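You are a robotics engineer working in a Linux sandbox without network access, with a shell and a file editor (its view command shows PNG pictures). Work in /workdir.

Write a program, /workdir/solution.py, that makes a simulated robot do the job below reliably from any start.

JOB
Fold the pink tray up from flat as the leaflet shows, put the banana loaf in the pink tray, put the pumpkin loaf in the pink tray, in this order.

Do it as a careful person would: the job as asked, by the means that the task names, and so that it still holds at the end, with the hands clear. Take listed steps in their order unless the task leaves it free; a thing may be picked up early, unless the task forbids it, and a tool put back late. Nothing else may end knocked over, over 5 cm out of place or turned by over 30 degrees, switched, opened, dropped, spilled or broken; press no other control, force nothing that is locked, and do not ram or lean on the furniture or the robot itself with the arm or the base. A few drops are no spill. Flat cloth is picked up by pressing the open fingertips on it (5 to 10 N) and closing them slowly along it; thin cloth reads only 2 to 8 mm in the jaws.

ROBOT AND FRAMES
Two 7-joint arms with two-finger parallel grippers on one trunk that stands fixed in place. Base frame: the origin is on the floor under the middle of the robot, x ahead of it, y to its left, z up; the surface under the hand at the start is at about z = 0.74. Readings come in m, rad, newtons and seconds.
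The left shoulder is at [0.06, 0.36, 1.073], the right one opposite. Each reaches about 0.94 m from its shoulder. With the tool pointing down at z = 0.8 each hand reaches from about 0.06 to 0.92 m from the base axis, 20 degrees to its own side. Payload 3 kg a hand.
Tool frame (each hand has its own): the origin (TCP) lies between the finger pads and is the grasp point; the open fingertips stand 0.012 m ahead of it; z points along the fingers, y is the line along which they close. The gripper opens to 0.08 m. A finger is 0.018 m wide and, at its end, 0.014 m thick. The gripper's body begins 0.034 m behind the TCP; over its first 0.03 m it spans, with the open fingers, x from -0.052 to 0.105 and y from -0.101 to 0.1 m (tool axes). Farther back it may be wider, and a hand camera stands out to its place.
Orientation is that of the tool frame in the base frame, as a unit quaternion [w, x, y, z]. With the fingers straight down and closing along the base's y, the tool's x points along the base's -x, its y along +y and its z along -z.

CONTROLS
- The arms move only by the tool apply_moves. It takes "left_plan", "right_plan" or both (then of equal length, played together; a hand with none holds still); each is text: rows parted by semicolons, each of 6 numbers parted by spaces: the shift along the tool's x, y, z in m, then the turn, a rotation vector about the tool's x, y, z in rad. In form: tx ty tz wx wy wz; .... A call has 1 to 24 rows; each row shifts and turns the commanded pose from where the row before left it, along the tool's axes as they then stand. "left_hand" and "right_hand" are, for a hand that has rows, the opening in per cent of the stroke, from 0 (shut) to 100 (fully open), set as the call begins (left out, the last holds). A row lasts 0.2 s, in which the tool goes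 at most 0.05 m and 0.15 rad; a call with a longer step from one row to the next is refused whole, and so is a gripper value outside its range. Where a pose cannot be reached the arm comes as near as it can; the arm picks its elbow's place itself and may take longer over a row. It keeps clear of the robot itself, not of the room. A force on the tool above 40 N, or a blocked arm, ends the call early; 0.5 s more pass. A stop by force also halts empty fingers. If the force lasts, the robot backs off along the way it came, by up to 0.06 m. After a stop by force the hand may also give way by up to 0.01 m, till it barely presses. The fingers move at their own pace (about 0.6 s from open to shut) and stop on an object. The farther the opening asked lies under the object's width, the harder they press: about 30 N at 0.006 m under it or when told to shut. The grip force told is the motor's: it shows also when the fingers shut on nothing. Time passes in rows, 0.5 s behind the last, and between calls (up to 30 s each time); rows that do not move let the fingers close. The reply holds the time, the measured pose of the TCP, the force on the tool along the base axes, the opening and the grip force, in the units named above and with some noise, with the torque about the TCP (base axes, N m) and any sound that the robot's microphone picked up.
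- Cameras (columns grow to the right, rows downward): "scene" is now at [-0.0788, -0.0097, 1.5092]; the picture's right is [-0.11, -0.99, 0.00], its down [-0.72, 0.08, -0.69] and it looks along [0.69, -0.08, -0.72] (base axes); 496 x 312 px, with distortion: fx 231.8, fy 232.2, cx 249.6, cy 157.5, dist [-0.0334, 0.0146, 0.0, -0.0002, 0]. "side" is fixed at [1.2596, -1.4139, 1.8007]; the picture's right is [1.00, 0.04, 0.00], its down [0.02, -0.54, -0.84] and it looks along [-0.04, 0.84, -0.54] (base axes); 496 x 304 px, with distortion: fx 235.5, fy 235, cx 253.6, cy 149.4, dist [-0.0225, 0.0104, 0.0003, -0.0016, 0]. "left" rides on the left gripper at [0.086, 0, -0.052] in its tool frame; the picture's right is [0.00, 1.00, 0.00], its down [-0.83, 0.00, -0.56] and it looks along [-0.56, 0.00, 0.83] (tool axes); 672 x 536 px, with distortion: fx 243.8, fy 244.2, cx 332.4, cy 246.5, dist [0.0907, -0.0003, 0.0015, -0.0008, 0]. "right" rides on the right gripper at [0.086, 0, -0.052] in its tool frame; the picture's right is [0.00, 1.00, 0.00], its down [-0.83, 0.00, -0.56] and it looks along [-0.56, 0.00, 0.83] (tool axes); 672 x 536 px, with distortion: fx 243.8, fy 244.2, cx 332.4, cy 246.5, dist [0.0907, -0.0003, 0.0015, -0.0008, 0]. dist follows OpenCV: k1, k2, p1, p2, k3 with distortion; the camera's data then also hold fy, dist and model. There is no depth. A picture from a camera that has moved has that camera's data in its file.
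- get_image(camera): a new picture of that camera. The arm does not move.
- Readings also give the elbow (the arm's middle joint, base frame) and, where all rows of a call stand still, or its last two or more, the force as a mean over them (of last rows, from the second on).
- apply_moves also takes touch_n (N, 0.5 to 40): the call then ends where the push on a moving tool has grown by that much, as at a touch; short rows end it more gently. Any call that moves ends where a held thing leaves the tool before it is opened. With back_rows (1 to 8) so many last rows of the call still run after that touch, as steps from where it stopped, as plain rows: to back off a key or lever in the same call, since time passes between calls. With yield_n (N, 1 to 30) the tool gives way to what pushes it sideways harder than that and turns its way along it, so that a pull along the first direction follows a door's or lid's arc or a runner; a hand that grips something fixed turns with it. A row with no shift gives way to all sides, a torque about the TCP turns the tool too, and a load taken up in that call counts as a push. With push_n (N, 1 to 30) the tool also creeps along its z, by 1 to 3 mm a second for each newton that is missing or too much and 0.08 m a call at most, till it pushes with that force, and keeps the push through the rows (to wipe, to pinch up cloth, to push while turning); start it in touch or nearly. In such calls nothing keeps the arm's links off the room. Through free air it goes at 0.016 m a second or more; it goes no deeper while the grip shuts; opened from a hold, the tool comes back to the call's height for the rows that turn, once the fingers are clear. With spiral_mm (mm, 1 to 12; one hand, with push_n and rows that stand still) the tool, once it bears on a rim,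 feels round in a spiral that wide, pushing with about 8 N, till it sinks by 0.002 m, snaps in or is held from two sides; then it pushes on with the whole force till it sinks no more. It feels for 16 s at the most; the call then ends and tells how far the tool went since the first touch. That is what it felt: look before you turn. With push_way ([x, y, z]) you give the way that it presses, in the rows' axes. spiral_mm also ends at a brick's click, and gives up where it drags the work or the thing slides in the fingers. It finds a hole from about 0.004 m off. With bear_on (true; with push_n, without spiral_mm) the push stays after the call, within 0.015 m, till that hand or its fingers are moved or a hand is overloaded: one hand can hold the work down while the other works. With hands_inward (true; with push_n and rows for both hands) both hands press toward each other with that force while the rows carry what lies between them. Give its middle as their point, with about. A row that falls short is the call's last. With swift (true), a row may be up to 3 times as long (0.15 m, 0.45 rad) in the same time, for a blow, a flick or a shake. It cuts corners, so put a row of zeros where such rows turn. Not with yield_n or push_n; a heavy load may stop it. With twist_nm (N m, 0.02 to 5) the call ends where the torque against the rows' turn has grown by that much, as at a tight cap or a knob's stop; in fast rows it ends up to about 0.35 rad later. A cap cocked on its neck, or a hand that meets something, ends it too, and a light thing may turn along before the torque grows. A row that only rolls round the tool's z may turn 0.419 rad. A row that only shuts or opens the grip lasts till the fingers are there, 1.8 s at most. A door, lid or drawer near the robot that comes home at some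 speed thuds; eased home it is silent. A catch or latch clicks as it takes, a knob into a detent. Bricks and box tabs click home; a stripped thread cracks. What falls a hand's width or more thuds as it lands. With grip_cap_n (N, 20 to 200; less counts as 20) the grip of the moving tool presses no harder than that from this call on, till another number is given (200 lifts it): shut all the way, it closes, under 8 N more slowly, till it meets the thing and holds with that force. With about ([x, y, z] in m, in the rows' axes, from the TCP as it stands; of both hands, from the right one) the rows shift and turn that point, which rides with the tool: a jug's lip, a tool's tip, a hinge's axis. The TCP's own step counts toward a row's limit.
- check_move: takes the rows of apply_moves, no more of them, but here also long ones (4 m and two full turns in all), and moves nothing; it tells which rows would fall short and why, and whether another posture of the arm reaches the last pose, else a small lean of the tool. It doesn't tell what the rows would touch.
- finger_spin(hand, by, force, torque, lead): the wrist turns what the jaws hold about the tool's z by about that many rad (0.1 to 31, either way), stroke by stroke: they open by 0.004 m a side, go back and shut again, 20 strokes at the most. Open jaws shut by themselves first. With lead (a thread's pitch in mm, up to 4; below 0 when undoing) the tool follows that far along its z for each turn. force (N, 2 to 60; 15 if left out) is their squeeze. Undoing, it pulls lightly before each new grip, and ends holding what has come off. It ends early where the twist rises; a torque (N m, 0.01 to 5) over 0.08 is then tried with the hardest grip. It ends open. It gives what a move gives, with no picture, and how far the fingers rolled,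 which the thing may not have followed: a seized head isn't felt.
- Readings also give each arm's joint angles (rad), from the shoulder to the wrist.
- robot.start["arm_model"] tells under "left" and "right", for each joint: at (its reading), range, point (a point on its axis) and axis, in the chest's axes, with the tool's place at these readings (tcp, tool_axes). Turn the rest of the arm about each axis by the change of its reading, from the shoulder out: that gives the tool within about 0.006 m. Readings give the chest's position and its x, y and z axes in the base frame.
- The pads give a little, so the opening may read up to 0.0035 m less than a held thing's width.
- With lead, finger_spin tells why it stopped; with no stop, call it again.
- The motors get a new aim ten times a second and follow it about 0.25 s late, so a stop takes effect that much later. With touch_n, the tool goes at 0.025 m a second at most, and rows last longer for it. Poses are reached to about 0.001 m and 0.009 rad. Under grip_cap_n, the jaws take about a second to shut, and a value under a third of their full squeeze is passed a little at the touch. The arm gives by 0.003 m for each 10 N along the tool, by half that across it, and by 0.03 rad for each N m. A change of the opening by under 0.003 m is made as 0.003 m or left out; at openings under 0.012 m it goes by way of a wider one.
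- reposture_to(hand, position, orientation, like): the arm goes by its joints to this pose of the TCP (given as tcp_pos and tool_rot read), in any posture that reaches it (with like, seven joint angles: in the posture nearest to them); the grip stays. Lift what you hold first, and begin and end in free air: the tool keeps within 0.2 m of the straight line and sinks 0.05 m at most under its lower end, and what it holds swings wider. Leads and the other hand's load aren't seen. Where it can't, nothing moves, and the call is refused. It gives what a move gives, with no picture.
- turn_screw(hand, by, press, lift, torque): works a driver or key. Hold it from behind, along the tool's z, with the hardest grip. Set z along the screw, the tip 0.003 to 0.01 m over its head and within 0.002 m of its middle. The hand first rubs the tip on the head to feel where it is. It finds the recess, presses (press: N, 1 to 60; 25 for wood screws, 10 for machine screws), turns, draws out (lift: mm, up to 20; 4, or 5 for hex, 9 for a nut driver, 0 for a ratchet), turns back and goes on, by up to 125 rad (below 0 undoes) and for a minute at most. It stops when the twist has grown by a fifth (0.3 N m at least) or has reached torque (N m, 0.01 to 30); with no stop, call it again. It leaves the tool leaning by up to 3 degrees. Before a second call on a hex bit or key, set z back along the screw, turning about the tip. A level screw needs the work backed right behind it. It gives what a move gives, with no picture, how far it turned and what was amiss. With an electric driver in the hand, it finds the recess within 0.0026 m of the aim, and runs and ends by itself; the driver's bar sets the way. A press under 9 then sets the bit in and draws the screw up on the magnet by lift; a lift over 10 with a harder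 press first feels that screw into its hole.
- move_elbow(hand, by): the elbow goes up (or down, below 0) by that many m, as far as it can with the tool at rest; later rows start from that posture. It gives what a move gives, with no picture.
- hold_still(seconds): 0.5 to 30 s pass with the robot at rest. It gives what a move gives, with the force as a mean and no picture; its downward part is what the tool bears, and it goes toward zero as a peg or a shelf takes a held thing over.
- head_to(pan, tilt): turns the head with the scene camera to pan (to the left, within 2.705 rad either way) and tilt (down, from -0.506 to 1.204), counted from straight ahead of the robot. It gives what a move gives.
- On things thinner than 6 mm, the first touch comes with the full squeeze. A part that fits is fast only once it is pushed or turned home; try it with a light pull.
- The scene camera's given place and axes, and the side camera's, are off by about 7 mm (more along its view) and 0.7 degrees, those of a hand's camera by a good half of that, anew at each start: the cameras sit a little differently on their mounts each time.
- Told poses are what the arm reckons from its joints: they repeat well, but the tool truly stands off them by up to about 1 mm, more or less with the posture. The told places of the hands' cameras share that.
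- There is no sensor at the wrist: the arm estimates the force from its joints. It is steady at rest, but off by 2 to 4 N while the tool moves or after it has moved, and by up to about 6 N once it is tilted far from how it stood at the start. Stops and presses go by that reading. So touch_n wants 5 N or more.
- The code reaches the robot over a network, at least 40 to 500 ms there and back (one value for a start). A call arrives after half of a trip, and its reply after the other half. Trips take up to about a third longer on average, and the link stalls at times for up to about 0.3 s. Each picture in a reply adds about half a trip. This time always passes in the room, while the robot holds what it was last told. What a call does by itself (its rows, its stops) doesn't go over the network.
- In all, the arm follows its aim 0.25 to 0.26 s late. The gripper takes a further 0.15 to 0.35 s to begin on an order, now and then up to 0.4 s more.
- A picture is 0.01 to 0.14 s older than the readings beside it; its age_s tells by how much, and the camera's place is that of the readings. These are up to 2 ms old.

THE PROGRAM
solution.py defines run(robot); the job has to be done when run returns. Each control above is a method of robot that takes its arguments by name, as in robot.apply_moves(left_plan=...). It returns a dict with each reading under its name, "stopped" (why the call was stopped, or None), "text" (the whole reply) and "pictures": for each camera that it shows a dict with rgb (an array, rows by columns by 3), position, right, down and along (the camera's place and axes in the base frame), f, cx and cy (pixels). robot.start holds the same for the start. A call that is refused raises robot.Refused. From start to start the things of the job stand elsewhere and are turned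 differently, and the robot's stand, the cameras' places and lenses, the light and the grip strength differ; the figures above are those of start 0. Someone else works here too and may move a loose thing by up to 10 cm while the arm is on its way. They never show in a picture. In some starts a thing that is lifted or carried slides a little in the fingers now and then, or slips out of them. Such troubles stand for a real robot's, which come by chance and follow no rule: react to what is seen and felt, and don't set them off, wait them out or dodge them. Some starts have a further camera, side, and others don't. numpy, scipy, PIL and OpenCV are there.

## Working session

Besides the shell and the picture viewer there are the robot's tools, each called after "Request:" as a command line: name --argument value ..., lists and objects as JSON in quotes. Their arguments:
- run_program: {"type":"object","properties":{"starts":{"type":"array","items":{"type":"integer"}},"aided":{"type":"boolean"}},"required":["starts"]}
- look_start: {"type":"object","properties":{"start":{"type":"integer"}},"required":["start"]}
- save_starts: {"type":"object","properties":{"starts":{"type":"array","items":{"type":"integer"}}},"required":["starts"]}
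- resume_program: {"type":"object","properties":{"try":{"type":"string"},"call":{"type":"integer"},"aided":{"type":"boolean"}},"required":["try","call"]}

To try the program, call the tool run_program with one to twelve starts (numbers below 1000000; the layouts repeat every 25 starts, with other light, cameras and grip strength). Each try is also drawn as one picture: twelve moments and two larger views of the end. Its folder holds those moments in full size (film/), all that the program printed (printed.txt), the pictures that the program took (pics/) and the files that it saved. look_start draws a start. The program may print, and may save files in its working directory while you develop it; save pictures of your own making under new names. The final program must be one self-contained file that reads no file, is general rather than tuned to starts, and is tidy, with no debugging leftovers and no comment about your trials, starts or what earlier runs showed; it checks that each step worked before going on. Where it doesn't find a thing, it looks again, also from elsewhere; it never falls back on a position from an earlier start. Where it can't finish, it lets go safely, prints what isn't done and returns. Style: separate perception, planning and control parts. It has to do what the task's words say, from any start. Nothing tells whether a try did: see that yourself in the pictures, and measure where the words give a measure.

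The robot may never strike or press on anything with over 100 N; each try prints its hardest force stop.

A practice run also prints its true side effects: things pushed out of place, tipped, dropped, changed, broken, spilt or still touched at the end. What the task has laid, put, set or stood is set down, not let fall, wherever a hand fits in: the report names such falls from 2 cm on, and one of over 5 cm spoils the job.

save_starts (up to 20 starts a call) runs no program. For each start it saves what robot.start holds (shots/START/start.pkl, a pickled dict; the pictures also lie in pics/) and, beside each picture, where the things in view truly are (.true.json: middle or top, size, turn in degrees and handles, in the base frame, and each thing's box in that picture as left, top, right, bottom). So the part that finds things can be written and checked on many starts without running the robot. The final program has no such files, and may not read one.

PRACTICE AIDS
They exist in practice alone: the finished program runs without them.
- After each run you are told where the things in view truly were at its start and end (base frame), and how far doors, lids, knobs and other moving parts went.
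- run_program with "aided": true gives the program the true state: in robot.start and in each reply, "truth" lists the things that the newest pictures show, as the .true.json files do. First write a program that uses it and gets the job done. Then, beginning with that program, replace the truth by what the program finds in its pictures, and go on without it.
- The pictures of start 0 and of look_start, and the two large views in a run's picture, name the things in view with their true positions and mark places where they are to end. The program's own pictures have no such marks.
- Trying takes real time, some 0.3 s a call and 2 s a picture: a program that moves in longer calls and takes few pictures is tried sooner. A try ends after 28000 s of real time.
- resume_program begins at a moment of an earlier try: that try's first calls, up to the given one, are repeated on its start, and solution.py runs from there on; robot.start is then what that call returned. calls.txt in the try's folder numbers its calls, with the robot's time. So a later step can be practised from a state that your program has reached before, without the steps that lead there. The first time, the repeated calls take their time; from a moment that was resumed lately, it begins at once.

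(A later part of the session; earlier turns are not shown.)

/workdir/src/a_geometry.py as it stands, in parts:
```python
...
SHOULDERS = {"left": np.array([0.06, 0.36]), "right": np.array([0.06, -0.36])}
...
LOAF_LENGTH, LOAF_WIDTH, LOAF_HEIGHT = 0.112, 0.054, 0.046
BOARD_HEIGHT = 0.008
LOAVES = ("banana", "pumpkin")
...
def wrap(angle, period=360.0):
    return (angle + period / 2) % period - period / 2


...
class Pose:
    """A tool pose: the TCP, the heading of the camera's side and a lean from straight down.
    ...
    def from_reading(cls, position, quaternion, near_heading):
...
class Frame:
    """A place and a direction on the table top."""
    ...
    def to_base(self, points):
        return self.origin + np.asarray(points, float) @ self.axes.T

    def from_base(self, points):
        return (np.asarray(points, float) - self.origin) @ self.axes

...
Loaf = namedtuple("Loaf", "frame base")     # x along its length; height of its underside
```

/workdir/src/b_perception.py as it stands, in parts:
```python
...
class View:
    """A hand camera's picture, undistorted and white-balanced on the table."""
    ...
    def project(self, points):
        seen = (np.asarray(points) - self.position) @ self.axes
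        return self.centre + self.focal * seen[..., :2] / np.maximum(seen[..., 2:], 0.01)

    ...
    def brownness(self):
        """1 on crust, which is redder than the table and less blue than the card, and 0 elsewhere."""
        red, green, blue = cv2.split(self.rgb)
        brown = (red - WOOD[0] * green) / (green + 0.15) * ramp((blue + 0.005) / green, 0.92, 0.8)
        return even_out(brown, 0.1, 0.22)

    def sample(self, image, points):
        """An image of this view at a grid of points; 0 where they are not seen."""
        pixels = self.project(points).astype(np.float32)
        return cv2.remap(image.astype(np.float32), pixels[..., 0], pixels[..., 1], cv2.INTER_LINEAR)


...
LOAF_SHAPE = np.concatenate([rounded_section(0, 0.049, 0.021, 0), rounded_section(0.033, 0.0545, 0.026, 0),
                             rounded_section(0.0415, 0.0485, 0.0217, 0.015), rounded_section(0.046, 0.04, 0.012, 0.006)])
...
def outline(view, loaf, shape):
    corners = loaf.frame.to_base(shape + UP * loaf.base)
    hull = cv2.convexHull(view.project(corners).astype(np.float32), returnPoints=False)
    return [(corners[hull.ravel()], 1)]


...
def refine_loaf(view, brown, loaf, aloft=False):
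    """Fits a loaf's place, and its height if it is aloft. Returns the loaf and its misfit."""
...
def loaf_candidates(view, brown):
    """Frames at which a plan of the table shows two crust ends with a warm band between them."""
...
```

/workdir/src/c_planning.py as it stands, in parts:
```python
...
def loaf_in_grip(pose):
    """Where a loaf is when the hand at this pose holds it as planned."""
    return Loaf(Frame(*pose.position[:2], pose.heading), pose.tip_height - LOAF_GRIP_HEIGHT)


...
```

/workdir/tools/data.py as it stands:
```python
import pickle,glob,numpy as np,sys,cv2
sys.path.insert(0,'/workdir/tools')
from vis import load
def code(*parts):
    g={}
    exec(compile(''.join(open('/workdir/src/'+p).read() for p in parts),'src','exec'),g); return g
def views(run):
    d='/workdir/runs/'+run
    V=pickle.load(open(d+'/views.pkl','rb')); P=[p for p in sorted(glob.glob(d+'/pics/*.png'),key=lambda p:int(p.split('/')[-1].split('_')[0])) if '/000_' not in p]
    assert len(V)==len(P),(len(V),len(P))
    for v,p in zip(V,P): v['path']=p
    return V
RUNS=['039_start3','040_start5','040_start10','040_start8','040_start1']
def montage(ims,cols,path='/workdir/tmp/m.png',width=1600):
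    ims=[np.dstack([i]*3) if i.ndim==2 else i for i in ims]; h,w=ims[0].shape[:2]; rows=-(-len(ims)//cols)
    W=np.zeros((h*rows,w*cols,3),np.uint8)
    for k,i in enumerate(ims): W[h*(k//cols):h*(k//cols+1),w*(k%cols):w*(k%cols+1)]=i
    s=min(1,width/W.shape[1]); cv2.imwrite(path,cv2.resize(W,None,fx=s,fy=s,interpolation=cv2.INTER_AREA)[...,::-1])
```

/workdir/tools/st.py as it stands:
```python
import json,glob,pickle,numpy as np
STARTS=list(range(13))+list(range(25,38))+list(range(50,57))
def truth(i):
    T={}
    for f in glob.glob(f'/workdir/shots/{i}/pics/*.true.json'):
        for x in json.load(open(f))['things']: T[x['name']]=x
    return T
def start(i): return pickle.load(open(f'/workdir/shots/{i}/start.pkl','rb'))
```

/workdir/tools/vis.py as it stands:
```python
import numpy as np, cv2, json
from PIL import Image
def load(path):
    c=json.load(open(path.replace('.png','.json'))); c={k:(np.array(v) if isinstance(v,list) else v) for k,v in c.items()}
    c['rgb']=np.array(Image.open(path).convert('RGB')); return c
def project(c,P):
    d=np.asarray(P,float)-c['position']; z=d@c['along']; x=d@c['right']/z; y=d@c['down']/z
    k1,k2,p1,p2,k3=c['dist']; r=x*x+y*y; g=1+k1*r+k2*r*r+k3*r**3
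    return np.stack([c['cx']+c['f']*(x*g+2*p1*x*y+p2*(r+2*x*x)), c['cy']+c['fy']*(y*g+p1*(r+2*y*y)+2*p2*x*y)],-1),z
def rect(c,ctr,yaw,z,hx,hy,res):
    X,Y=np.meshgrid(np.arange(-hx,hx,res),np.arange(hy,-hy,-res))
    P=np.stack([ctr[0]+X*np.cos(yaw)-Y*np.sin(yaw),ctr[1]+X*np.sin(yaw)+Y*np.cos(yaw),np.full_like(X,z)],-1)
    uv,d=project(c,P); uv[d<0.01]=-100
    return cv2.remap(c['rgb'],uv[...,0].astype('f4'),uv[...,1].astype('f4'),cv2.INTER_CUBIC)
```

View /workdir/tmp/m.png

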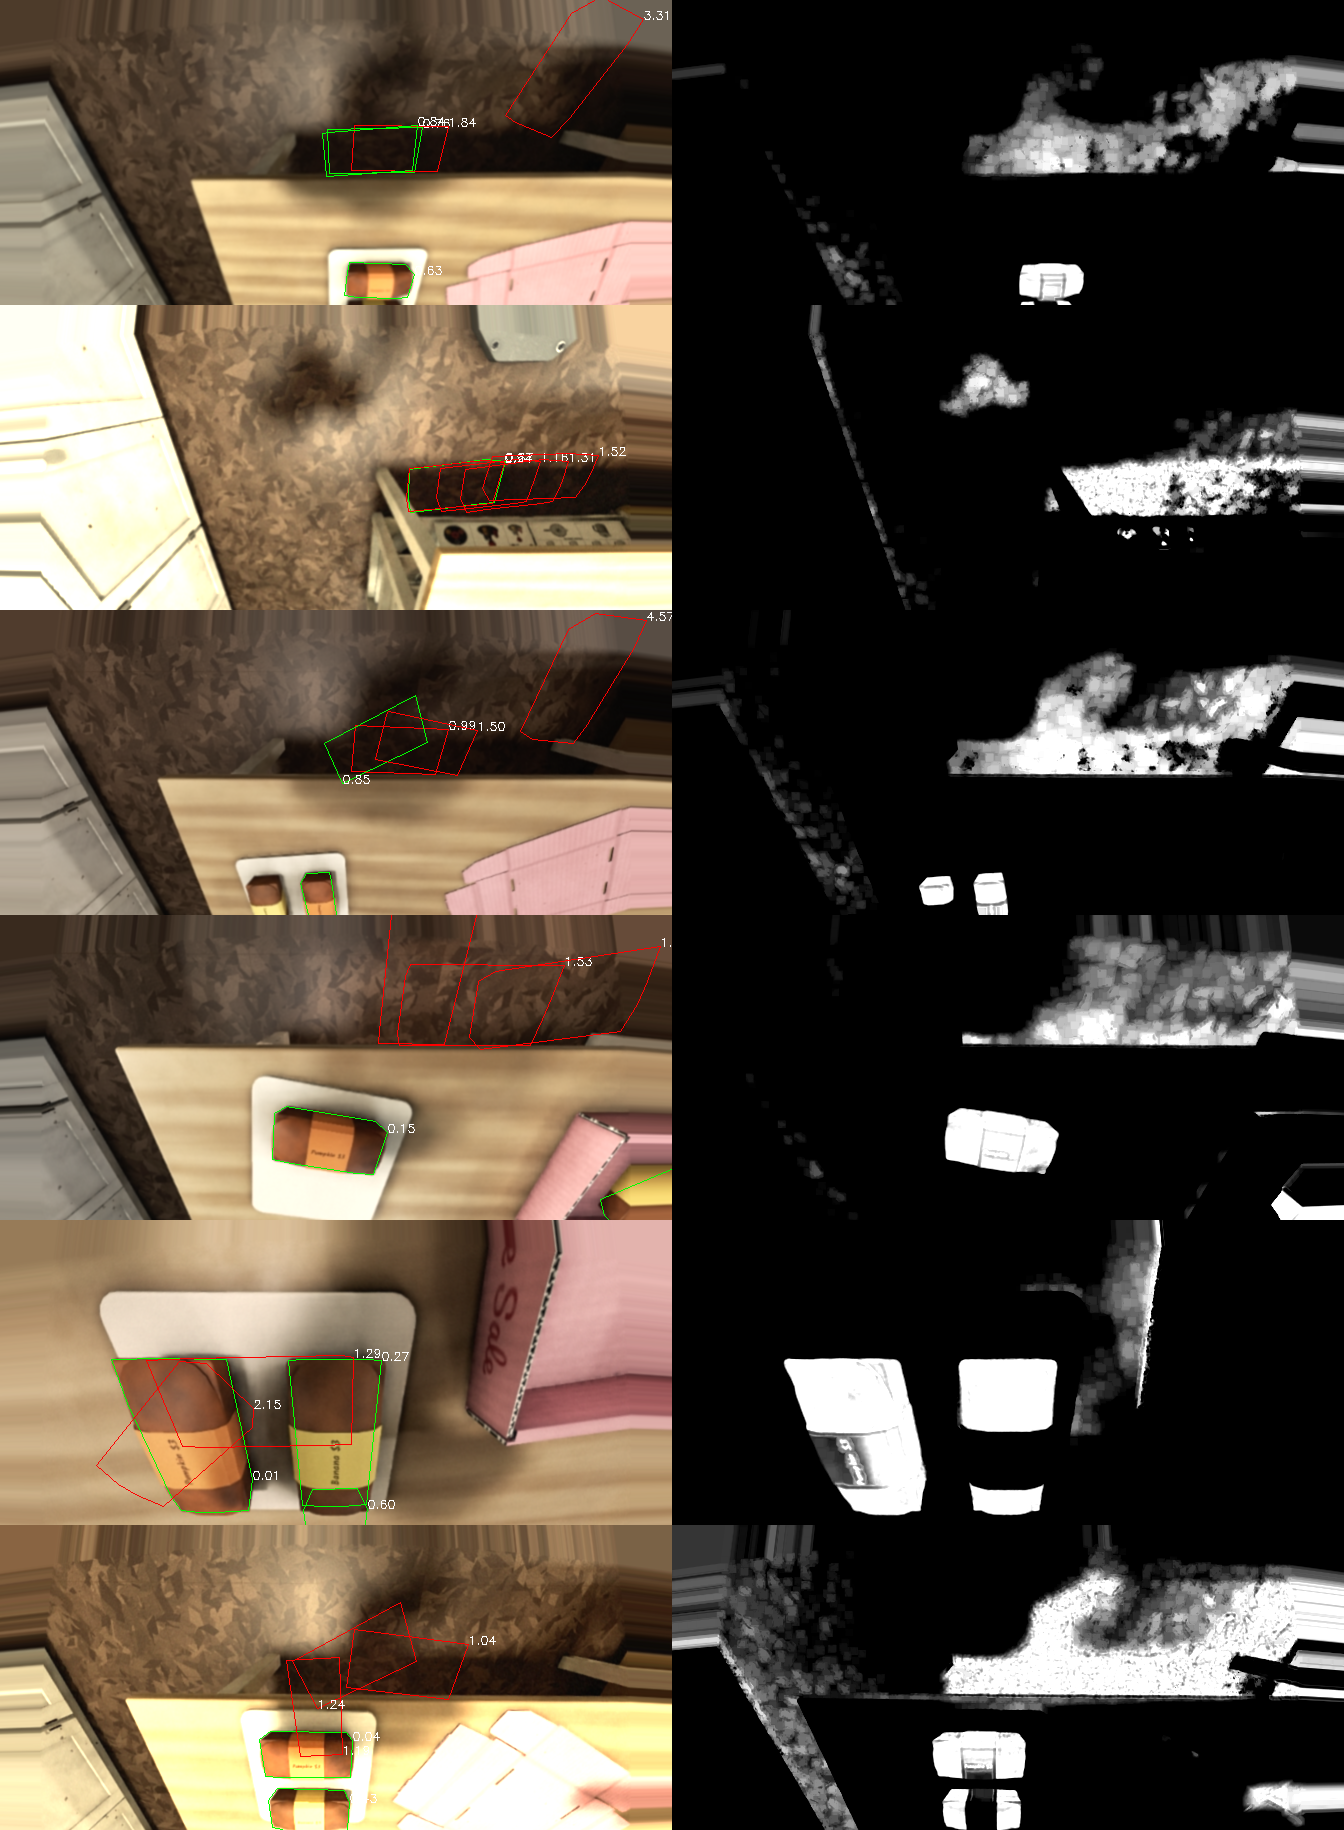

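```bash
cd /workdir && cat > tmp/g2.py <<'E'
import sys; sys.path.insert(0,'/workdir/tools')
from data import *
import st
def stat(p):
    rgb=p['rgb'].astype(float)+4; r,b=np.log(rgb[...,0]/rgb[...,1]),np.log(rgb[...,2]/rgb[...,1])
    w=(r>0)&(r<.38)&(b>-.55)&(b<-.15)&(rgb[...,1]>60)
    pink=(rgb[...,0]>1.08*rgb[...,1])&(rgb[...,2]>0.93*rgb[...,1])&(rgb[...,1]>90)
    return 'mean %3.0f med %3.0f p90 %3.0f sat %.3f allsat %.3f wood %s pink %s'%(rgb.mean()-4,np.median(rgb)-4,np.percentile(rgb.mean(2),90)-4,(rgb[...,0]>=257).mean(),(rgb[...,1]>=252).mean(),np.percentile(rgb[w],75,axis=0).astype(int)-4,np.median(rgb[pink],axis=0).astype(int)-4)
for r in RUNS[1:3]:
    print(r)
    for v in views(r)[:14]: print(v['n'],v['hand'],np.round(v['tcp'],2),stat(load(v['path'])))
for i in st.STARTS:
    S=st.start(i); print(i,'L',np.round(S['left_tcp_pos'],2),stat(S['pictures']['left']))
E
python3 tmp/g2.py
```

```text
040_start5
3 left [0.6  0.18 1.02] mean 135 med 136 p90 201 sat 0.003 allsat 0.001 wood [203 178 138] pink [198 156 154]
4 right [ 0.58 -0.25  1.02] mean 131 med 134 p90 211 sat 0.021 allsat 0.019 wood [213 189 148] pink [232 191 195]
9 left [0.7  0.27 0.97] mean 145 med 141 p90 203 sat 0.002 allsat 0.002 wood [188 162 124] pink [204 161 161]
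12 left [0.65 0.27 0.97] mean 122 med 137 p90 186 sat 0.000 allsat 0.000 wood [186 162 127] pink [196 153 155]
17 right [0.56 0.16 0.97] mean 122 med 130 p90 207 sat 0.000 allsat 0.003 wood [185 162 127] pink [218 180 184]
20 right [0.61 0.1  0.97] mean 139 med 143 p90 194 sat 0.000 allsat 0.000 wood [192 172 138] pink [205 166 169]
25 left [0.7  0.27 0.97] mean 135 med 131 p90 190 sat 0.000 allsat 0.000 wood [176 151 115] pink [193 152 154]
44 left [0.58 0.23 0.97] mean 122 med 121 p90 191 sat 0.001 allsat 0.000 wood [178 153 116] pink [200 156 157]
69 left [0.58 0.23 0.97] mean 123 med 121 p90 194 sat 0.001 allsat 0.000 wood [178 153 116] pink [204 161 163]
94 left [0.58 0.23 0.97] mean 113 med 111 p90 179 sat 0.000 allsat 0.000 wood [169 146 110] pink [187 142 143]
120 left [0.58 0.23 0.97] mean 118 med 115 p90 191 sat 0.002 allsat 0.001 wood [180 154 117] pink [198 152 153]
137 left [0.58 0.23 0.97] mean 123 med 122 p90 195 sat 0.001 allsat 0.000 wood [182 156 118] pink [194 148 148]
162 left [0.58 0.23 0.97] mean 118 med 117 p90 188 sat 0.001 allsat 0.000 wood [180 155 117] pink [187 137 138]
188 left [0.58 0.23 0.97] mean 108 med 105 p90 177 sat 0.000 allsat 0.000 wood [170 146 111] pink [176 131 132]
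040_start10
3 left [0.6  0.18 1.02] mean 120 med 114 p90 182 sat 0.000 allsat 0.000 wood [147 122  90] pink [189 141 142]
4 right [ 0.58 -0.25  1.02] mean 112 med 110 p90 163 sat 0.000 allsat 0.000 wood [157 146 116] pink [175 144 151]
9 left [0.64 0.02 0.97] mean 120 med 118 p90 163 sat 0.000 allsat 0.000 wood [155 129  95] pink [177 130 131]
12 left [0.59 0.02 0.97] mean  99 med 105 p90 154 sat 0.000 allsat 0.000 wood [154 130  96] pink [176 128 130]
17 right [0.6  0.02 0.97] mean  99 med 108 p90 165 sat 0.000 allsat 0.000 wood [124 112  87] pink [153 128 134]
20 right [ 0.63 -0.08  0.97] mean 123 med 122 p90 166 sat 0.000 allsat 0.000 wood [151 139 109] pink [155 119 123]
25 left [0.64 0.02 0.97] mean 114 med 111 p90 156 sat 0.000 allsat 0.000 wood [147 122  90] pink [169 123 125]
46 left [0.52 0.19 0.97] mean 101 med  96 p90 146 sat 0.000 allsat 0.000 wood [145 120  88] pink [168 120 122]
73 left [0.52 0.19 0.97] mean  97 med  92 p90 144 sat 0.000 allsat 0.000 wood [141 117  86] pink [166 119 121]
98 left [0.52 0.18 0.97] mean  97 med  92 p90 147 sat 0.000 allsat 0.000 wood [145 121  88] pink [163 115 117]
124 left [0.52 0.18 0.97] mean 102 med  98 p90 160 sat 0.000 allsat 0.000 wood [157 130  96] pink [176 125 127]
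141 left [0.52 0.19 0.97] mean 102 med  98 p90 152 sat 0.000 allsat 0.000 wood [150 124  91] pink [175 125 128]
166 left [0.52 0.19 0.97] mean  92 med  88 p90 139 sat 0.000 allsat 0.000 wood [141 117  86] pink [154 107 108]
192 left [0.52 0.19 0.97] mean  93 med  88 p90 143 sat 0.000 allsat 0.000 wood [146 121  89] pink [159 111 112]
0 L [0.6  0.24 1.05] mean  96 med  92 p90 139 sat 0.000 allsat 0.000 wood [134 106  75] pink [171 119 114]
1 L [0.53 0.28 0.98] mean 118 med 109 p90 205 sat 0.014 allsat 0.005 wood [192 159 120] pink [236 187 188]
2 L [0.53 0.21 1.06] mean 123 med 115 p90 204 sat 0.002 allsat 0.001 wood [186 155 120] pink [220 177 181]
3 L [0.55 0.19 1.  ] mean 127 med 131 p90 194 sat 0.000 allsat 0.000 wood [174 163 131] pink [203 178 189]
4 L [0.62 0.17 0.98] mean 121 med 114 p90 190 sat 0.000 allsat 0.000 wood [174 141  98] pink [221 172 164]
5 L [0.31 0.7  1.  ] mean  95 med  90 p90 160 sat 0.000 allsat 0.000 wood [163 143 111] pink [228 190 192]
6 L [0.63 0.14 1.02] mean 108 med 101 p90 165 sat 0.000 allsat 0.000 wood [137 114  84] pink [179 135 135]
7 L [0.59 0.21 1.08] mean 104 med  96 p90 165 sat 0.000 allsat 0.000 wood [150 121  87] pink [194 140 138]
8 L [0.49 0.32 0.99] mean  96 med  88 p90 169 sat 0.000 allsat 0.000 wood [161 142 113] pink [188 156 162]
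9 L [0.55 0.2  1.04] mean 103 med  96 p90 170 sat 0.000 allsat 0.000 wood [162 134  98] pink [200 158 156]
10 L [0.67 0.14 1.03] mean 117 med 113 p90 179 sat 0.000 allsat 0.000 wood [143 119  88] pink [177 130 132]
11 L [0.52 0.13 0.99] mean 104 med 101 p90 168 sat 0.000 allsat 0.000 wood [159 135 103] pink [196 150 153]
12 L [0.48 0.07 0.99] mean  89 med  80 p90 163 sat 0.000 allsat 0.000 wood [153 125  90] pink [200 146 144]
25 L [0.55 0.21 1.06] mean  94 med  87 p90 154 sat 0.000 allsat 0.000 wood [146 114  83] pink [189 140 137]
26 L [0.6  0.21 1.03] mean 125 med 121 p90 190 sat 0.002 allsat 0.000 wood [180 147 107] pink [219 161 157]
27 L [0.61 0.27 1.05] mean 120 med 114 p90 171 sat 0.000 allsat 0.000 wood [158 137 101] pink [195 154 154]
28 L [0.56 0.32 1.  ] mean 109 med 103 p90 180 sat 0.000 allsat 0.000 wood [159 138 108] pink [203 161 168]
29 L [0.54 0.2  1.07] mean 133 med 137 p90 204 sat 0.000 allsat 0.000 wood [191 169 127] pink [229 193 189]
30 L [0.49 0.32 0.98] mean  80 med  72 p90 146 sat 0.000 allsat 0.000 wood [146 124  89] pink [185 142 140]
31 L [0.61 0.22 1.08] mean  98 med  92 p90 150 sat 0.000 allsat 0.000 wood [138 110  82] pink [177 126 126]
32 L [0.54 0.19 1.06] mean 121 med 118 p90 182 sat 0.000 allsat 0.000 wood [172 143 107] pink [210 163 163]
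33 L [0.53 0.36 1.05] mean 101 med  97 p90 175 sat 0.000 allsat 0.000 wood [161 141 108] pink [202 163 169]
34 L [0.66 0.12 1.  ] mean 121 med 118 p90 165 sat 0.000 allsat 0.000 wood [156 131  94] pink [196 146 139]
35 L [0.53 0.13 1.08] mean 113 med 106 p90 184 sat 0.000 allsat 0.000 wood [169 147 111] pink [204 164 166]
36 L [0.51 0.16 1.02] mean  98 med  93 p90 163 sat 0.000 allsat 0.000 wood [149 128  95] pink [181 144 145]
37 L [0.51 0.08 1.  ] mean 102 med  97 p90 165 sat 0.000 allsat 0.000 wood [161 139 106] pink [189 150 154]
50 L [0.57 0.28 0.98] mean 109 med 107 p90 164 sat 0.000 allsat 0.000 wood [155 126  92] pink [191 146 144]
51 L [0.53 0.2  1.08] mean 104 med  95 p90 174 sat 0.000 allsat 0.000 wood [174 148 113] pink [196 156 159]
52 L [0.52 0.17 1.08] mean 121 med 120 p90 189 sat 0.000 allsat 0.000 wood [175 153 117] pink [214 177 179]
53 L [0.5  0.23 1.08] mean 107 med 100 p90 185 sat 0.008 allsat 0.000 wood [182 141 100] pink [232 166 155]
54 L [0.54 0.19 0.99] mean 104 med  96 p90 182 sat 0.000 allsat 0.000 wood [162 145 110] pink [204 171 177]
55 L [0.48 0.27 1.01] mean 108 med 102 p90 190 sat 0.025 allsat 0.026 wood [184 156 117] pink [224 176 178]
56 L [0.68 0.14 0.98] mean 115 med 108 p90 170 sat 0.000 allsat 0.000 wood [139 117  90] pink [186 143 152]
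```

```bash
cd /workdir && cat > tmp/g3.py <<'E'
import sys; sys.path.insert(0,'/workdir/tools')
from data import *
g=code('a_geometry.py','b_perception.py','c_planning.py'); globals().update(g)
np.set_printoptions(precision=3,suppress=True,linewidth=200)
M=pickle.load(open('/workdir/tmp/mounts.pkl','rb'))
ims=[]
for r in RUNS:
    for v in views(r)[6:]:
        if v['hand']!='right' or v['tcp'][2]>0.9: continue
        w=View(load(v['path']),M[r,'right']); P=Pose.from_reading(v['tcp'],v['rot'],215)
        t=min((v['T'][n+' loaf'] for n in LOAVES),key=lambda t:np.linalg.norm(np.array(t['centre'][:2])-v['tcp'][:2]))
        base=t['centre'][2]-0.763
        held=v['opening']<0.055
        E=loaf_in_grip(P) if held else Loaf(Frame(*t['centre'][:2],t['yaw']),0.004)
        L,m=refine_loaf(w,w.brownness(),E,True)
        e=np.r_[Frame(*t['centre'][:2],P.heading).from_base(L.frame.origin)[:2]*1e3,wrap(L.frame.yaw-t['yaw'],180),(L.base-base)*1e3]
        print(r,v['n'],t['name'][:3],'tip %.3f op %.4f base %.3f tilt %.0f'%(P.tip_height,v['opening'],base,t['tilt']),'err',np.round(e,1),'m%.2f'%m, 'dz_exp %.1f'%((L.base-E.base)*1e3))
        if held and len(ims)<12:
            im=np.clip(w.rgb*150,0,255).astype(np.uint8).copy(); Q=w.project(outline(w,L,LOAF_SHAPE)[0][0]).astype(np.int32); cv2.polylines(im,[Q],True,(0,255,0),1); ims.append(im)
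montage(ims,3,width=1500)
E
python3 tmp/g3.py
```

```text
039_start3 601 ban tip 0.121 op 0.0685 base 0.008 tilt 0 err [ -0.8  -0.3  -0.3 -10. ] m0.40 dz_exp -6.0
039_start3 604 ban tip 0.071 op 0.0685 base 0.008 tilt 0 err [ 0.5  0.4 -0.3  0.6] m0.01 dz_exp 4.6
039_start3 607 ban tip 0.031 op 0.0685 base 0.008 tilt 0 err [ 0.8  0.1 -0.2  0.6] m0.01 dz_exp 4.6
039_start3 612 ban tip 0.042 op 0.0493 base 0.019 tilt 1 err [-2.9 -0.4 -0.7 -5.6] m0.01 dz_exp -4.8
039_start3 617 ban tip 0.093 op 0.0493 base 0.070 tilt 2 err [-2.5 -1.4  0.1 -5.9] m0.03 dz_exp -4.7
039_start3 643 pum tip 0.121 op 0.0685 base 0.008 tilt 0 err [ -1.9   0.2  -0.2 -10.4] m0.32 dz_exp -6.4
039_start3 646 pum tip 0.071 op 0.0685 base 0.008 tilt 0 err [-0.   0.8 -0.4 -0.1] m0.01 dz_exp 3.9
039_start3 649 pum tip 0.031 op 0.0685 base 0.008 tilt 0 err [-0.1  0.6 -0.3  0.3] m0.01 dz_exp 4.3
039_start3 654 pum tip 0.043 op 0.0493 base 0.019 tilt 0 err [-2.3  0.  -1.1 -4.9] m0.01 dz_exp -4.7
039_start3 657 pum tip 0.093 op 0.0493 base 0.070 tilt 0 err [ 17.4 -20.5  19.7  15.9] m0.53 dz_exp 16.9
040_start5 476 ban tip 0.119 op 0.0691 base 0.008 tilt 0 err [ 0.8 -1.1  0.7  1.1] m0.02 dz_exp 5.1
040_start5 479 ban tip 0.070 op 0.0691 base 0.008 tilt 0 err [ 0.5 -1.3  0.7  0.7] m0.01 dz_exp 4.7
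040_start5 482 ban tip 0.030 op 0.0691 base 0.008 tilt 0 err [ 0.4 -1.5  0.8  0.9] m0.00 dz_exp 4.9
040_start5 487 ban tip 0.042 op 0.0491 base 0.020 tilt 0 err [-2.4 -2.   0.7 -4.2] m0.01 dz_exp -2.1
040_start5 490 ban tip 0.093 op 0.0491 base 0.067 tilt 1 err [-0.6 -1.3  0.8 -3. ] m0.03 dz_exp -4.8
040_start10 480 ban tip 0.122 op 0.0689 base 0.008 tilt 0 err [ 1.3  1.5 -0.8  0.4] m0.02 dz_exp 4.4
040_start10 483 ban tip 0.072 op 0.0689 base 0.008 tilt 0 err [ 1.1  1.8 -0.8  0. ] m0.00 dz_exp 4.0
040_start10 486 ban tip 0.032 op 0.0689 base 0.008 tilt 0 err [ 0.9  1.6 -0.9  0.3] m0.01 dz_exp 4.3
040_start10 491 ban tip 0.044 op 0.0491 base 0.019 tilt 6 err [-0.7  0.2  1.  -0.6] m0.11 dz_exp -1.2
040_start10 496 ban tip 0.094 op 0.0491 base 0.068 tilt 11 err [-0.3 -2.7  6.7  2.2] m0.19 dz_exp 0.6
040_start10 522 pum tip 0.122 op 0.0694 base 0.008 tilt 0 err [ 1.5  0.8 -0.8  1. ] m0.02 dz_exp 5.0
040_start10 525 pum tip 0.072 op 0.0694 base 0.008 tilt 0 err [ 0.8  0.8 -0.7 -0.2] m0.00 dz_exp 3.8
040_start10 528 pum tip 0.032 op 0.0694 base 0.008 tilt 0 err [ 0.9  0.9 -0.9  0.4] m0.01 dz_exp 4.4
040_start10 533 pum tip 0.045 op 0.0491 base 0.020 tilt 0 err [-1.6  1.  -0.6 -4.9] m0.01 dz_exp -5.4
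040_start10 538 pum tip 0.094 op 0.0491 base 0.070 tilt 1 err [ 15.3 -19.   13.8  17.3] m0.41 dz_exp 17.2
040_start8 476 ban tip 0.120 op 0.0685 base 0.008 tilt 0 err [ 0.4  1.2 -0.4  0.7] m0.02 dz_exp 4.7
040_start8 479 ban tip 0.070 op 0.0685 base 0.008 tilt 0 err [-0.3  1.1 -0.4  1. ] m0.05 dz_exp 5.0
040_start8 482 ban tip 0.030 op 0.0685 base 0.008 tilt 0 err [-0.2  1.3 -0.2  1.2] m0.01 dz_exp 5.2
040_start8 487 ban tip 0.042 op 0.0495 base 0.020 tilt 0 err [-2.3  1.  -0.9 -3. ] m0.02 dz_exp -1.2
040_start8 490 ban tip 0.093 op 0.0495 base 0.071 tilt 0 err [ 0.1  0.1 -2.4  1.5] m0.08 dz_exp 3.4
040_start8 516 pum tip 0.120 op 0.0693 base 0.008 tilt 0 err [ 1.1  1.2 -0.4  1.2] m0.02 dz_exp 5.2
040_start8 519 pum tip 0.070 op 0.0693 base 0.008 tilt 0 err [ 0.5  1.1 -0.4  1.2] m0.01 dz_exp 5.2
040_start8 522 pum tip 0.030 op 0.0693 base 0.008 tilt 0 err [ 0.3  1.3 -0.4  0.8] m0.01 dz_exp 4.8
040_start8 527 pum tip 0.042 op 0.0493 base 0.020 tilt 0 err [-1.5  1.1 -0.4 -4.1] m0.02 dz_exp -1.7
040_start8 530 pum tip 0.093 op 0.0493 base 0.071 tilt 0 err [ 11.9 -17.9  16.4  11.4] m0.75 dz_exp 13.1
040_start1 451 ban tip 0.121 op 0.0692 base 0.008 tilt 0 err [ 1.  -0.1 -0.1  0.8] m0.10 dz_exp 4.8
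040_start1 454 ban tip 0.070 op 0.0692 base 0.008 tilt 0 err [ 0.6 -0.4 -0.2  1.7] m0.00 dz_exp 5.7
040_start1 457 ban tip 0.031 op 0.0692 base 0.008 tilt 0 err [ 0.7 -0.2 -0.1  1.5] m0.01 dz_exp 5.5
040_start1 462 ban tip 0.043 op 0.0488 base 0.020 tilt 0 err [-1.9 -1.  -0.6 -4.1] m0.02 dz_exp -3.0
040_start1 467 ban tip 0.093 op 0.0488 base 0.070 tilt 0 err [-0.9 -0.4  0.1 -3.1] m0.03 dz_exp -2.4
040_start1 493 pum tip 0.121 op 0.0686 base 0.008 tilt 0 err [ 1.7 -0.9 -0.1  0.3] m0.20 dz_exp 4.3
040_start1 496 pum tip 0.071 op 0.0686 base 0.008 tilt 0 err [ 1.3 -0.6 -0.3  1.2] m0.01 dz_exp 5.2
040_start1 499 pum tip 0.031 op 0.0686 base 0.008 tilt 0 err [ 1.3 -1.  -0.1  1.2] m0.01 dz_exp 5.2
040_start1 504 pum tip 0.043 op 0.0491 base 0.020 tilt 0 err [-1.5 -0.8 -0.2 -3.5] m0.01 dz_exp -2.8
040_start1 507 pum tip 0.094 op 0.0491 base 0.070 tilt 0 err [ 14.2 -19.3  15.6  15.8] m0.60 dz_exp 16.3
```

View /workdir/tmp/m.png

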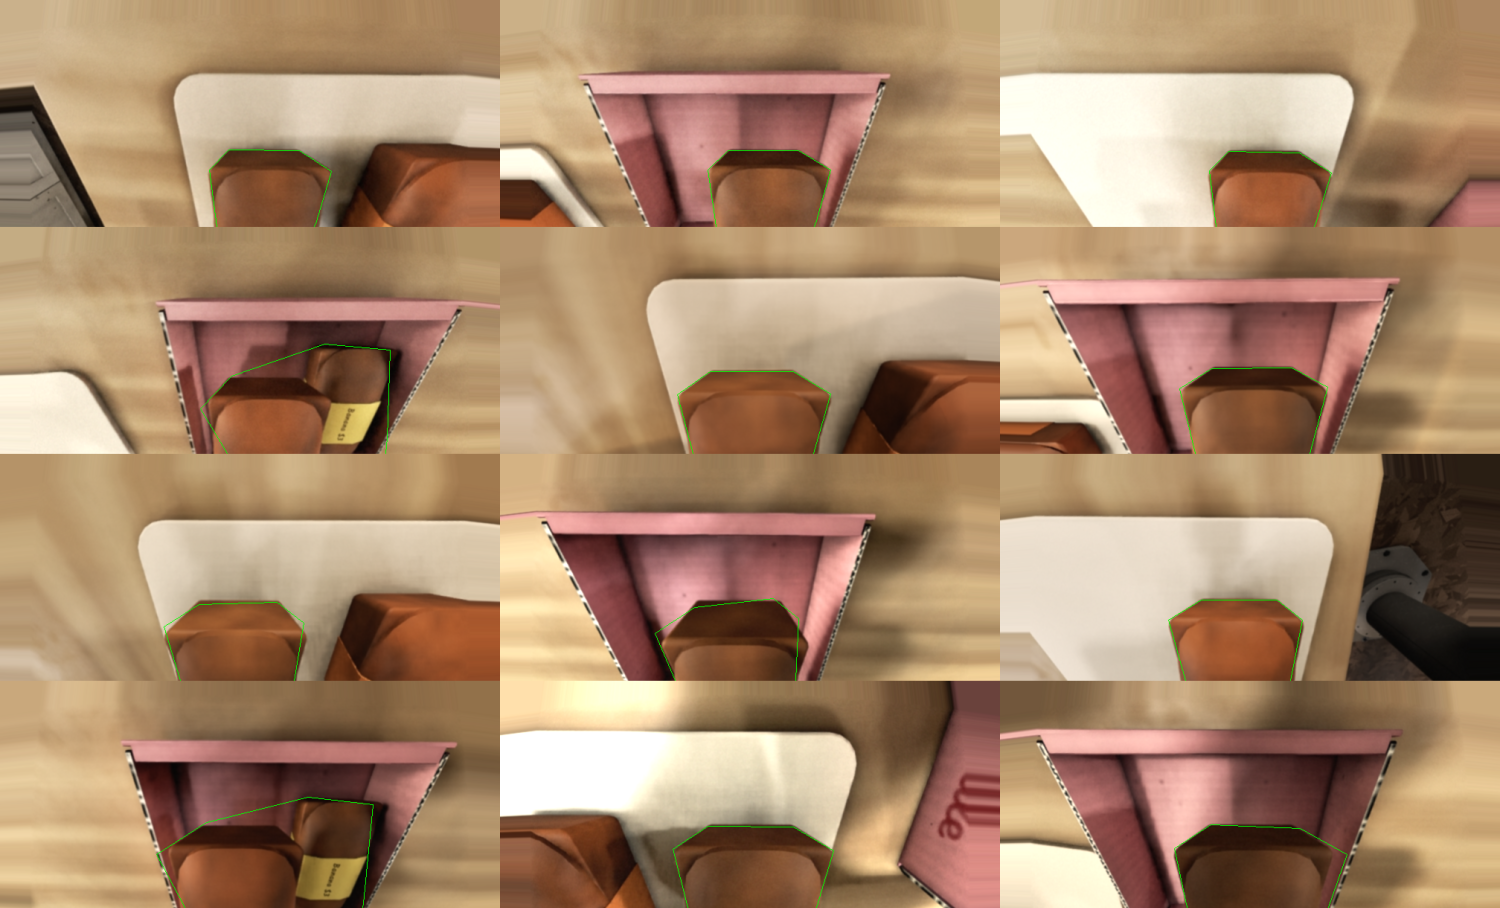

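```bash
cd /workdir && cat > tmp/g4.py <<'E'
import sys; sys.path.insert(0,'/workdir/tools')
from data import *
import st
g=code('a_geometry.py','b_perception.py','c_planning.py'); globals().update(g)
np.set_printoptions(precision=3,suppress=True,linewidth=200)
M=pickle.load(open('/workdir/tmp/mounts.pkl','rb'))
for i in range(13):
    T=st.truth(i); print(i,[ (np.round(T[n+' loaf']['centre'][:2],2).tolist(),round(T[n+' loaf']['yaw']),round(float(np.linalg.norm(np.array(T[n+' loaf']['centre'][:2])-SHOULDERS['right'])),2)) for n in LOAVES], np.round(T['pink tray']['centre'][:2],2))
cases=[(View(st.start(i)['pictures']['right'],np.zeros(6)),st.truth(i)) for i in st.STARTS]
for r in RUNS:
    V=views(r)
    cases+=[(View(load(v['path']),M[r,'right']),v['T']) for v in [V[1]]+[v for v in V[6:] if v['hand']=='right' and v['tcp'][2]>0.86]]
good,bad=[],[]
for w,T in cases:
    br=w.brownness()
    for f in loaf_candidates(w,br):
        L,m=refine_loaf(w,br,Loaf(f,BOARD_HEIGHT))
        if m>1.2: continue
        x,y=np.meshgrid(np.linspace(-0.016,0.016,12),np.linspace(-0.022,0.022,16))
        P=lambda dx:L.frame.to_base(np.dstack([x*(1 if dx==0 else .5)+dx,y,L.base+LOAF_HEIGHT-20*y**2]))
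        band=np.median(w.sample(w.rgb,P(0)).reshape(-1,3),axis=0); seen=[w.sample(w.valid,P(d)).mean() for d in (-.038,0,.038)]
        cr=np.concatenate([w.sample(w.rgb,P(d)).reshape(-1,3) for d in (-.038,.038)]); cr=np.median(cr[cr[:,1]>0],axis=0)
        d=[np.linalg.norm(L.frame.xy-T[n+' loaf']['centre'][:2]) for n in LOAVES]
        row=[m,band[0],band[1],band[0]/band[1],band[2]/band[1],band[0]/cr[0],band[1]/cr[1],min(seen[0],seen[2]),seen[1],int(np.argmin(d))]
        (good if min(d)<0.015 else bad).append(row)
good=np.array(good); print('m R G R/G B/G R/cr G/cr endseen bandseen')
for k in (0,1): print(np.nanpercentile(good[good[:,-1]==k],[0,3,10,50,90,97,100],axis=0))
print(np.array(bad))
E
python3 tmp/g4.py 2>&1 | grep -v -i warn
```

```text
  row=[m,band[0],band[1],band[0]/band[1],band[2]/band[1],band[0]/cr[0],band[1]/cr[1],min(seen[0],seen[2]),seen[1],int(np.argmin(d))]
  return _methods._mean(a, axis=axis, dtype=dtype,
  ret = um.true_divide(
0 [([0.66, -0.22], 102, 0.62), ([0.57, -0.24], 102, 0.53)] [0.68 0.13]
1 [([0.81, -0.3], 4, 0.75), ([0.8, -0.2], 4, 0.76)] [0.71 0.18]
2 [([0.66, -0.28], -34, 0.6), ([0.71, -0.21], -34, 0.66)] [0.73 0.16]
3 [([0.74, -0.32], 5, 0.68), ([0.73, -0.23], 5, 0.68)] [0.72 0.21]
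4 [([0.67, -0.24], 89, 0.62), ([0.58, -0.24], 89, 0.53)] [0.7 0.1]
5 [([0.78, -0.08], 90, 0.77), ([0.69, -0.08], 90, 0.69)] [0.74 0.27]
6 [([0.64, -0.25], -144, 0.6), ([0.7, -0.32], -144, 0.64)] [0.7  0.04]
7 [([0.71, -0.23], 171, 0.66), ([0.7, -0.32], 171, 0.64)] [0.69 0.09]
8 [([0.71, -0.06], 171, 0.72), ([0.7, -0.15], 171, 0.67)] [0.7  0.23]
9 [([0.71, -0.33], 111, 0.65), ([0.62, -0.36], 111, 0.56)] [0.72 0.07]
10 [([0.64, -0.37], 80, 0.59), ([0.56, -0.35], 80, 0.5)] [0.68 0.02]
11 [([0.68, -0.38], 44, 0.62), ([0.62, -0.31], 44, 0.56)] [0.72 0.05]
12 [([0.76, -0.36], 107, 0.7), ([0.67, -0.39], 107, 0.61)] [0.68 0.05]
m R G R/G B/G R/cr G/cr endseen bandseen
[[0.013 0.    0.    1.046 0.484 0.    0.    0.    0.    0.   ]
 [0.017 0.802 0.677 1.048 0.491 0.955 1.291 0.    0.254 0.   ]
 [0.042 1.26  1.077 1.07  0.497 1.518 2.125 0.857 1.    0.   ]
 [0.237 1.525 1.366 1.115 0.571 1.796 2.557 1.    1.    0.   ]
 [0.6   1.768 1.628 1.166 0.668 2.228 3.138 1.    1.    0.   ]
 [0.811 2.157 2.014 1.177 0.681 2.329 3.37  1.    1.    0.   ]
 [0.958 2.621 2.391 1.184 0.715 2.465 3.522 1.    1.    0.   ]]
[[0.011 0.    0.    1.257 0.489 0.    0.    0.    0.    1.   ]
 [0.012 0.    0.    1.352 0.497 1.103 1.217 0.    0.132 1.   ]
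 [0.025 1.144 0.646 1.376 0.503 1.468 1.677 0.562 0.84  1.   ]
 [0.166 1.425 0.928 1.543 0.541 1.723 1.869 1.    1.    1.   ]
 [0.552 1.665 1.19  1.766 0.585 2.053 2.068 1.    1.    1.   ]
 [0.759 1.922 1.333 1.81  0.592 2.09  2.151 1.    1.    1.   ]
 [1.122 2.36  1.631 1.815 0.6   2.097 2.201 1.    1.    1.   ]]
[[0.881 0.298 0.2   1.488 0.587 1.296 1.469 0.    0.    1.   ]
 [1.181 1.006 0.865 1.163 0.702 2.439 3.719 1.    1.    1.   ]
 [1.071 0.323 0.18  1.796 0.534 0.946 0.944 1.    1.    1.   ]
 [1.097 0.33  0.192 1.713 0.596 0.986 0.979 1.    1.    1.   ]
 [1.087 0.373 0.215 1.737 0.595 1.164 1.146 1.    1.    1.   ]
 [1.184 0.375 0.265 1.413 0.694 0.997 1.013 1.    1.    1.   ]
 [1.082 0.769 0.643 1.196 0.685 1.164 1.639 1.    1.    1.   ]
 [0.838 0.392 0.272 1.443 0.68  1.356 1.444 0.    0.372 1.   ]
 [0.943 0.496 0.347 1.43  0.692 1.113 1.154 0.    1.    1.   ]
 [0.92  0.214 0.145 1.473 0.637 0.878 0.936 0.    0.444 1.   ]
 [0.835 0.565 0.394 1.433 0.599 1.474 1.712 0.    0.12  1.   ]
 [0.861 0.202 0.125 1.615 0.674 1.141 1.154 1.    1.    1.   ]
 [0.935 0.204 0.127 1.606 0.673 1.111 1.108 1.    1.    1.   ]
 [0.462 0.    0.      nan   nan 0.    0.    0.    0.    1.   ]
 [1.19  0.416 0.311 1.339 0.673 0.708 0.897 1.    1.    1.   ]
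 [0.735 1.214 0.983 1.234 0.71  0.979 0.964 0.    0.97  0.   ]
 [1.095 0.265 0.17  1.558 0.678 1.065 1.089 1.    1.    1.   ]
 [1.011 0.27  0.16  1.694 0.641 1.095 1.094 1.    1.    0.   ]
 [1.134 0.214 0.127 1.69  0.701 0.908 0.897 1.    1.    0.   ]
 [1.068 0.27  0.157 1.72  0.65  1.084 1.07  1.    1.    0.   ]
 [1.187 0.208 0.128 1.624 0.7   0.86  0.892 1.    1.    0.   ]
 [0.979 0.169 0.097 1.749 0.687 0.966 0.952 1.    1.    1.   ]
 [0.848 0.189 0.11  1.716 0.646 0.908 0.878 1.    1.    1.   ]
 [1.054 0.284 0.178 1.596 0.68  1.041 1.061 1.    1.    1.   ]
 [1.194 0.919 0.51  1.801 0.579 0.926 0.79  1.    1.    1.   ]
 [1.065 1.613 1.21  1.333 0.612 1.311 1.5   0.1   0.71  1.   ]
 [1.029 1.623 1.227 1.323 0.61  1.301 1.496 0.109 0.749 1.   ]
 [1.154 0.852 0.496 1.716 0.62  0.825 0.838 1.    1.    1.   ]
 [1.153 1.226 0.887 1.383 0.746 0.975 1.128 1.    1.    1.   ]
 [0.523 0.    0.      nan   nan 0.    0.    0.    0.    0.   ]
 [0.991 0.705 0.421 1.676 0.583 1.113 1.108 1.    1.    0.   ]
 [1.076 0.747 0.457 1.636 0.609 1.051 1.057 1.    1.    0.   ]
 [1.051 0.457 0.316 1.445 0.699 0.938 0.945 0.312 0.354 1.   ]
 [0.495 0.    0.      nan   nan 0.    0.    0.    0.    0.   ]
 [0.434 0.    0.      nan   nan 0.    0.    0.    0.    0.   ]
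 [0.391 0.    0.      nan   nan 0.    0.    0.    0.    0.   ]
 [0.976 0.523 0.374 1.398 0.745 1.272 1.371 0.    0.742 1.   ]
 [0.398 0.    0.      nan   nan 0.    0.    0.    0.    0.   ]
 [0.239 0.    0.      nan   nan 0.    0.    0.    0.122 0.   ]
 [0.537 0.    0.      nan   nan 0.    0.    0.    0.    0.   ]
 [1.147 0.95  0.611 1.554 0.645 0.964 0.972 0.    0.069 1.   ]
 [0.457 0.    0.      nan   nan 0.    0.    0.    0.    0.   ]
 [1.086 0.    0.      nan   nan 0.    0.    0.    0.014 1.   ]
 [0.411 0.    0.      nan   nan 0.    0.    0.    0.    0.   ]
 [0.354 0.    0.      nan   nan 0.    0.    0.    0.334 0.   ]
 [0.731 0.    0.      nan   nan 0.    0.    0.    0.    0.   ]
 [0.469 0.    0.      nan   nan 0.    0.    0.    0.    0.   ]]
```

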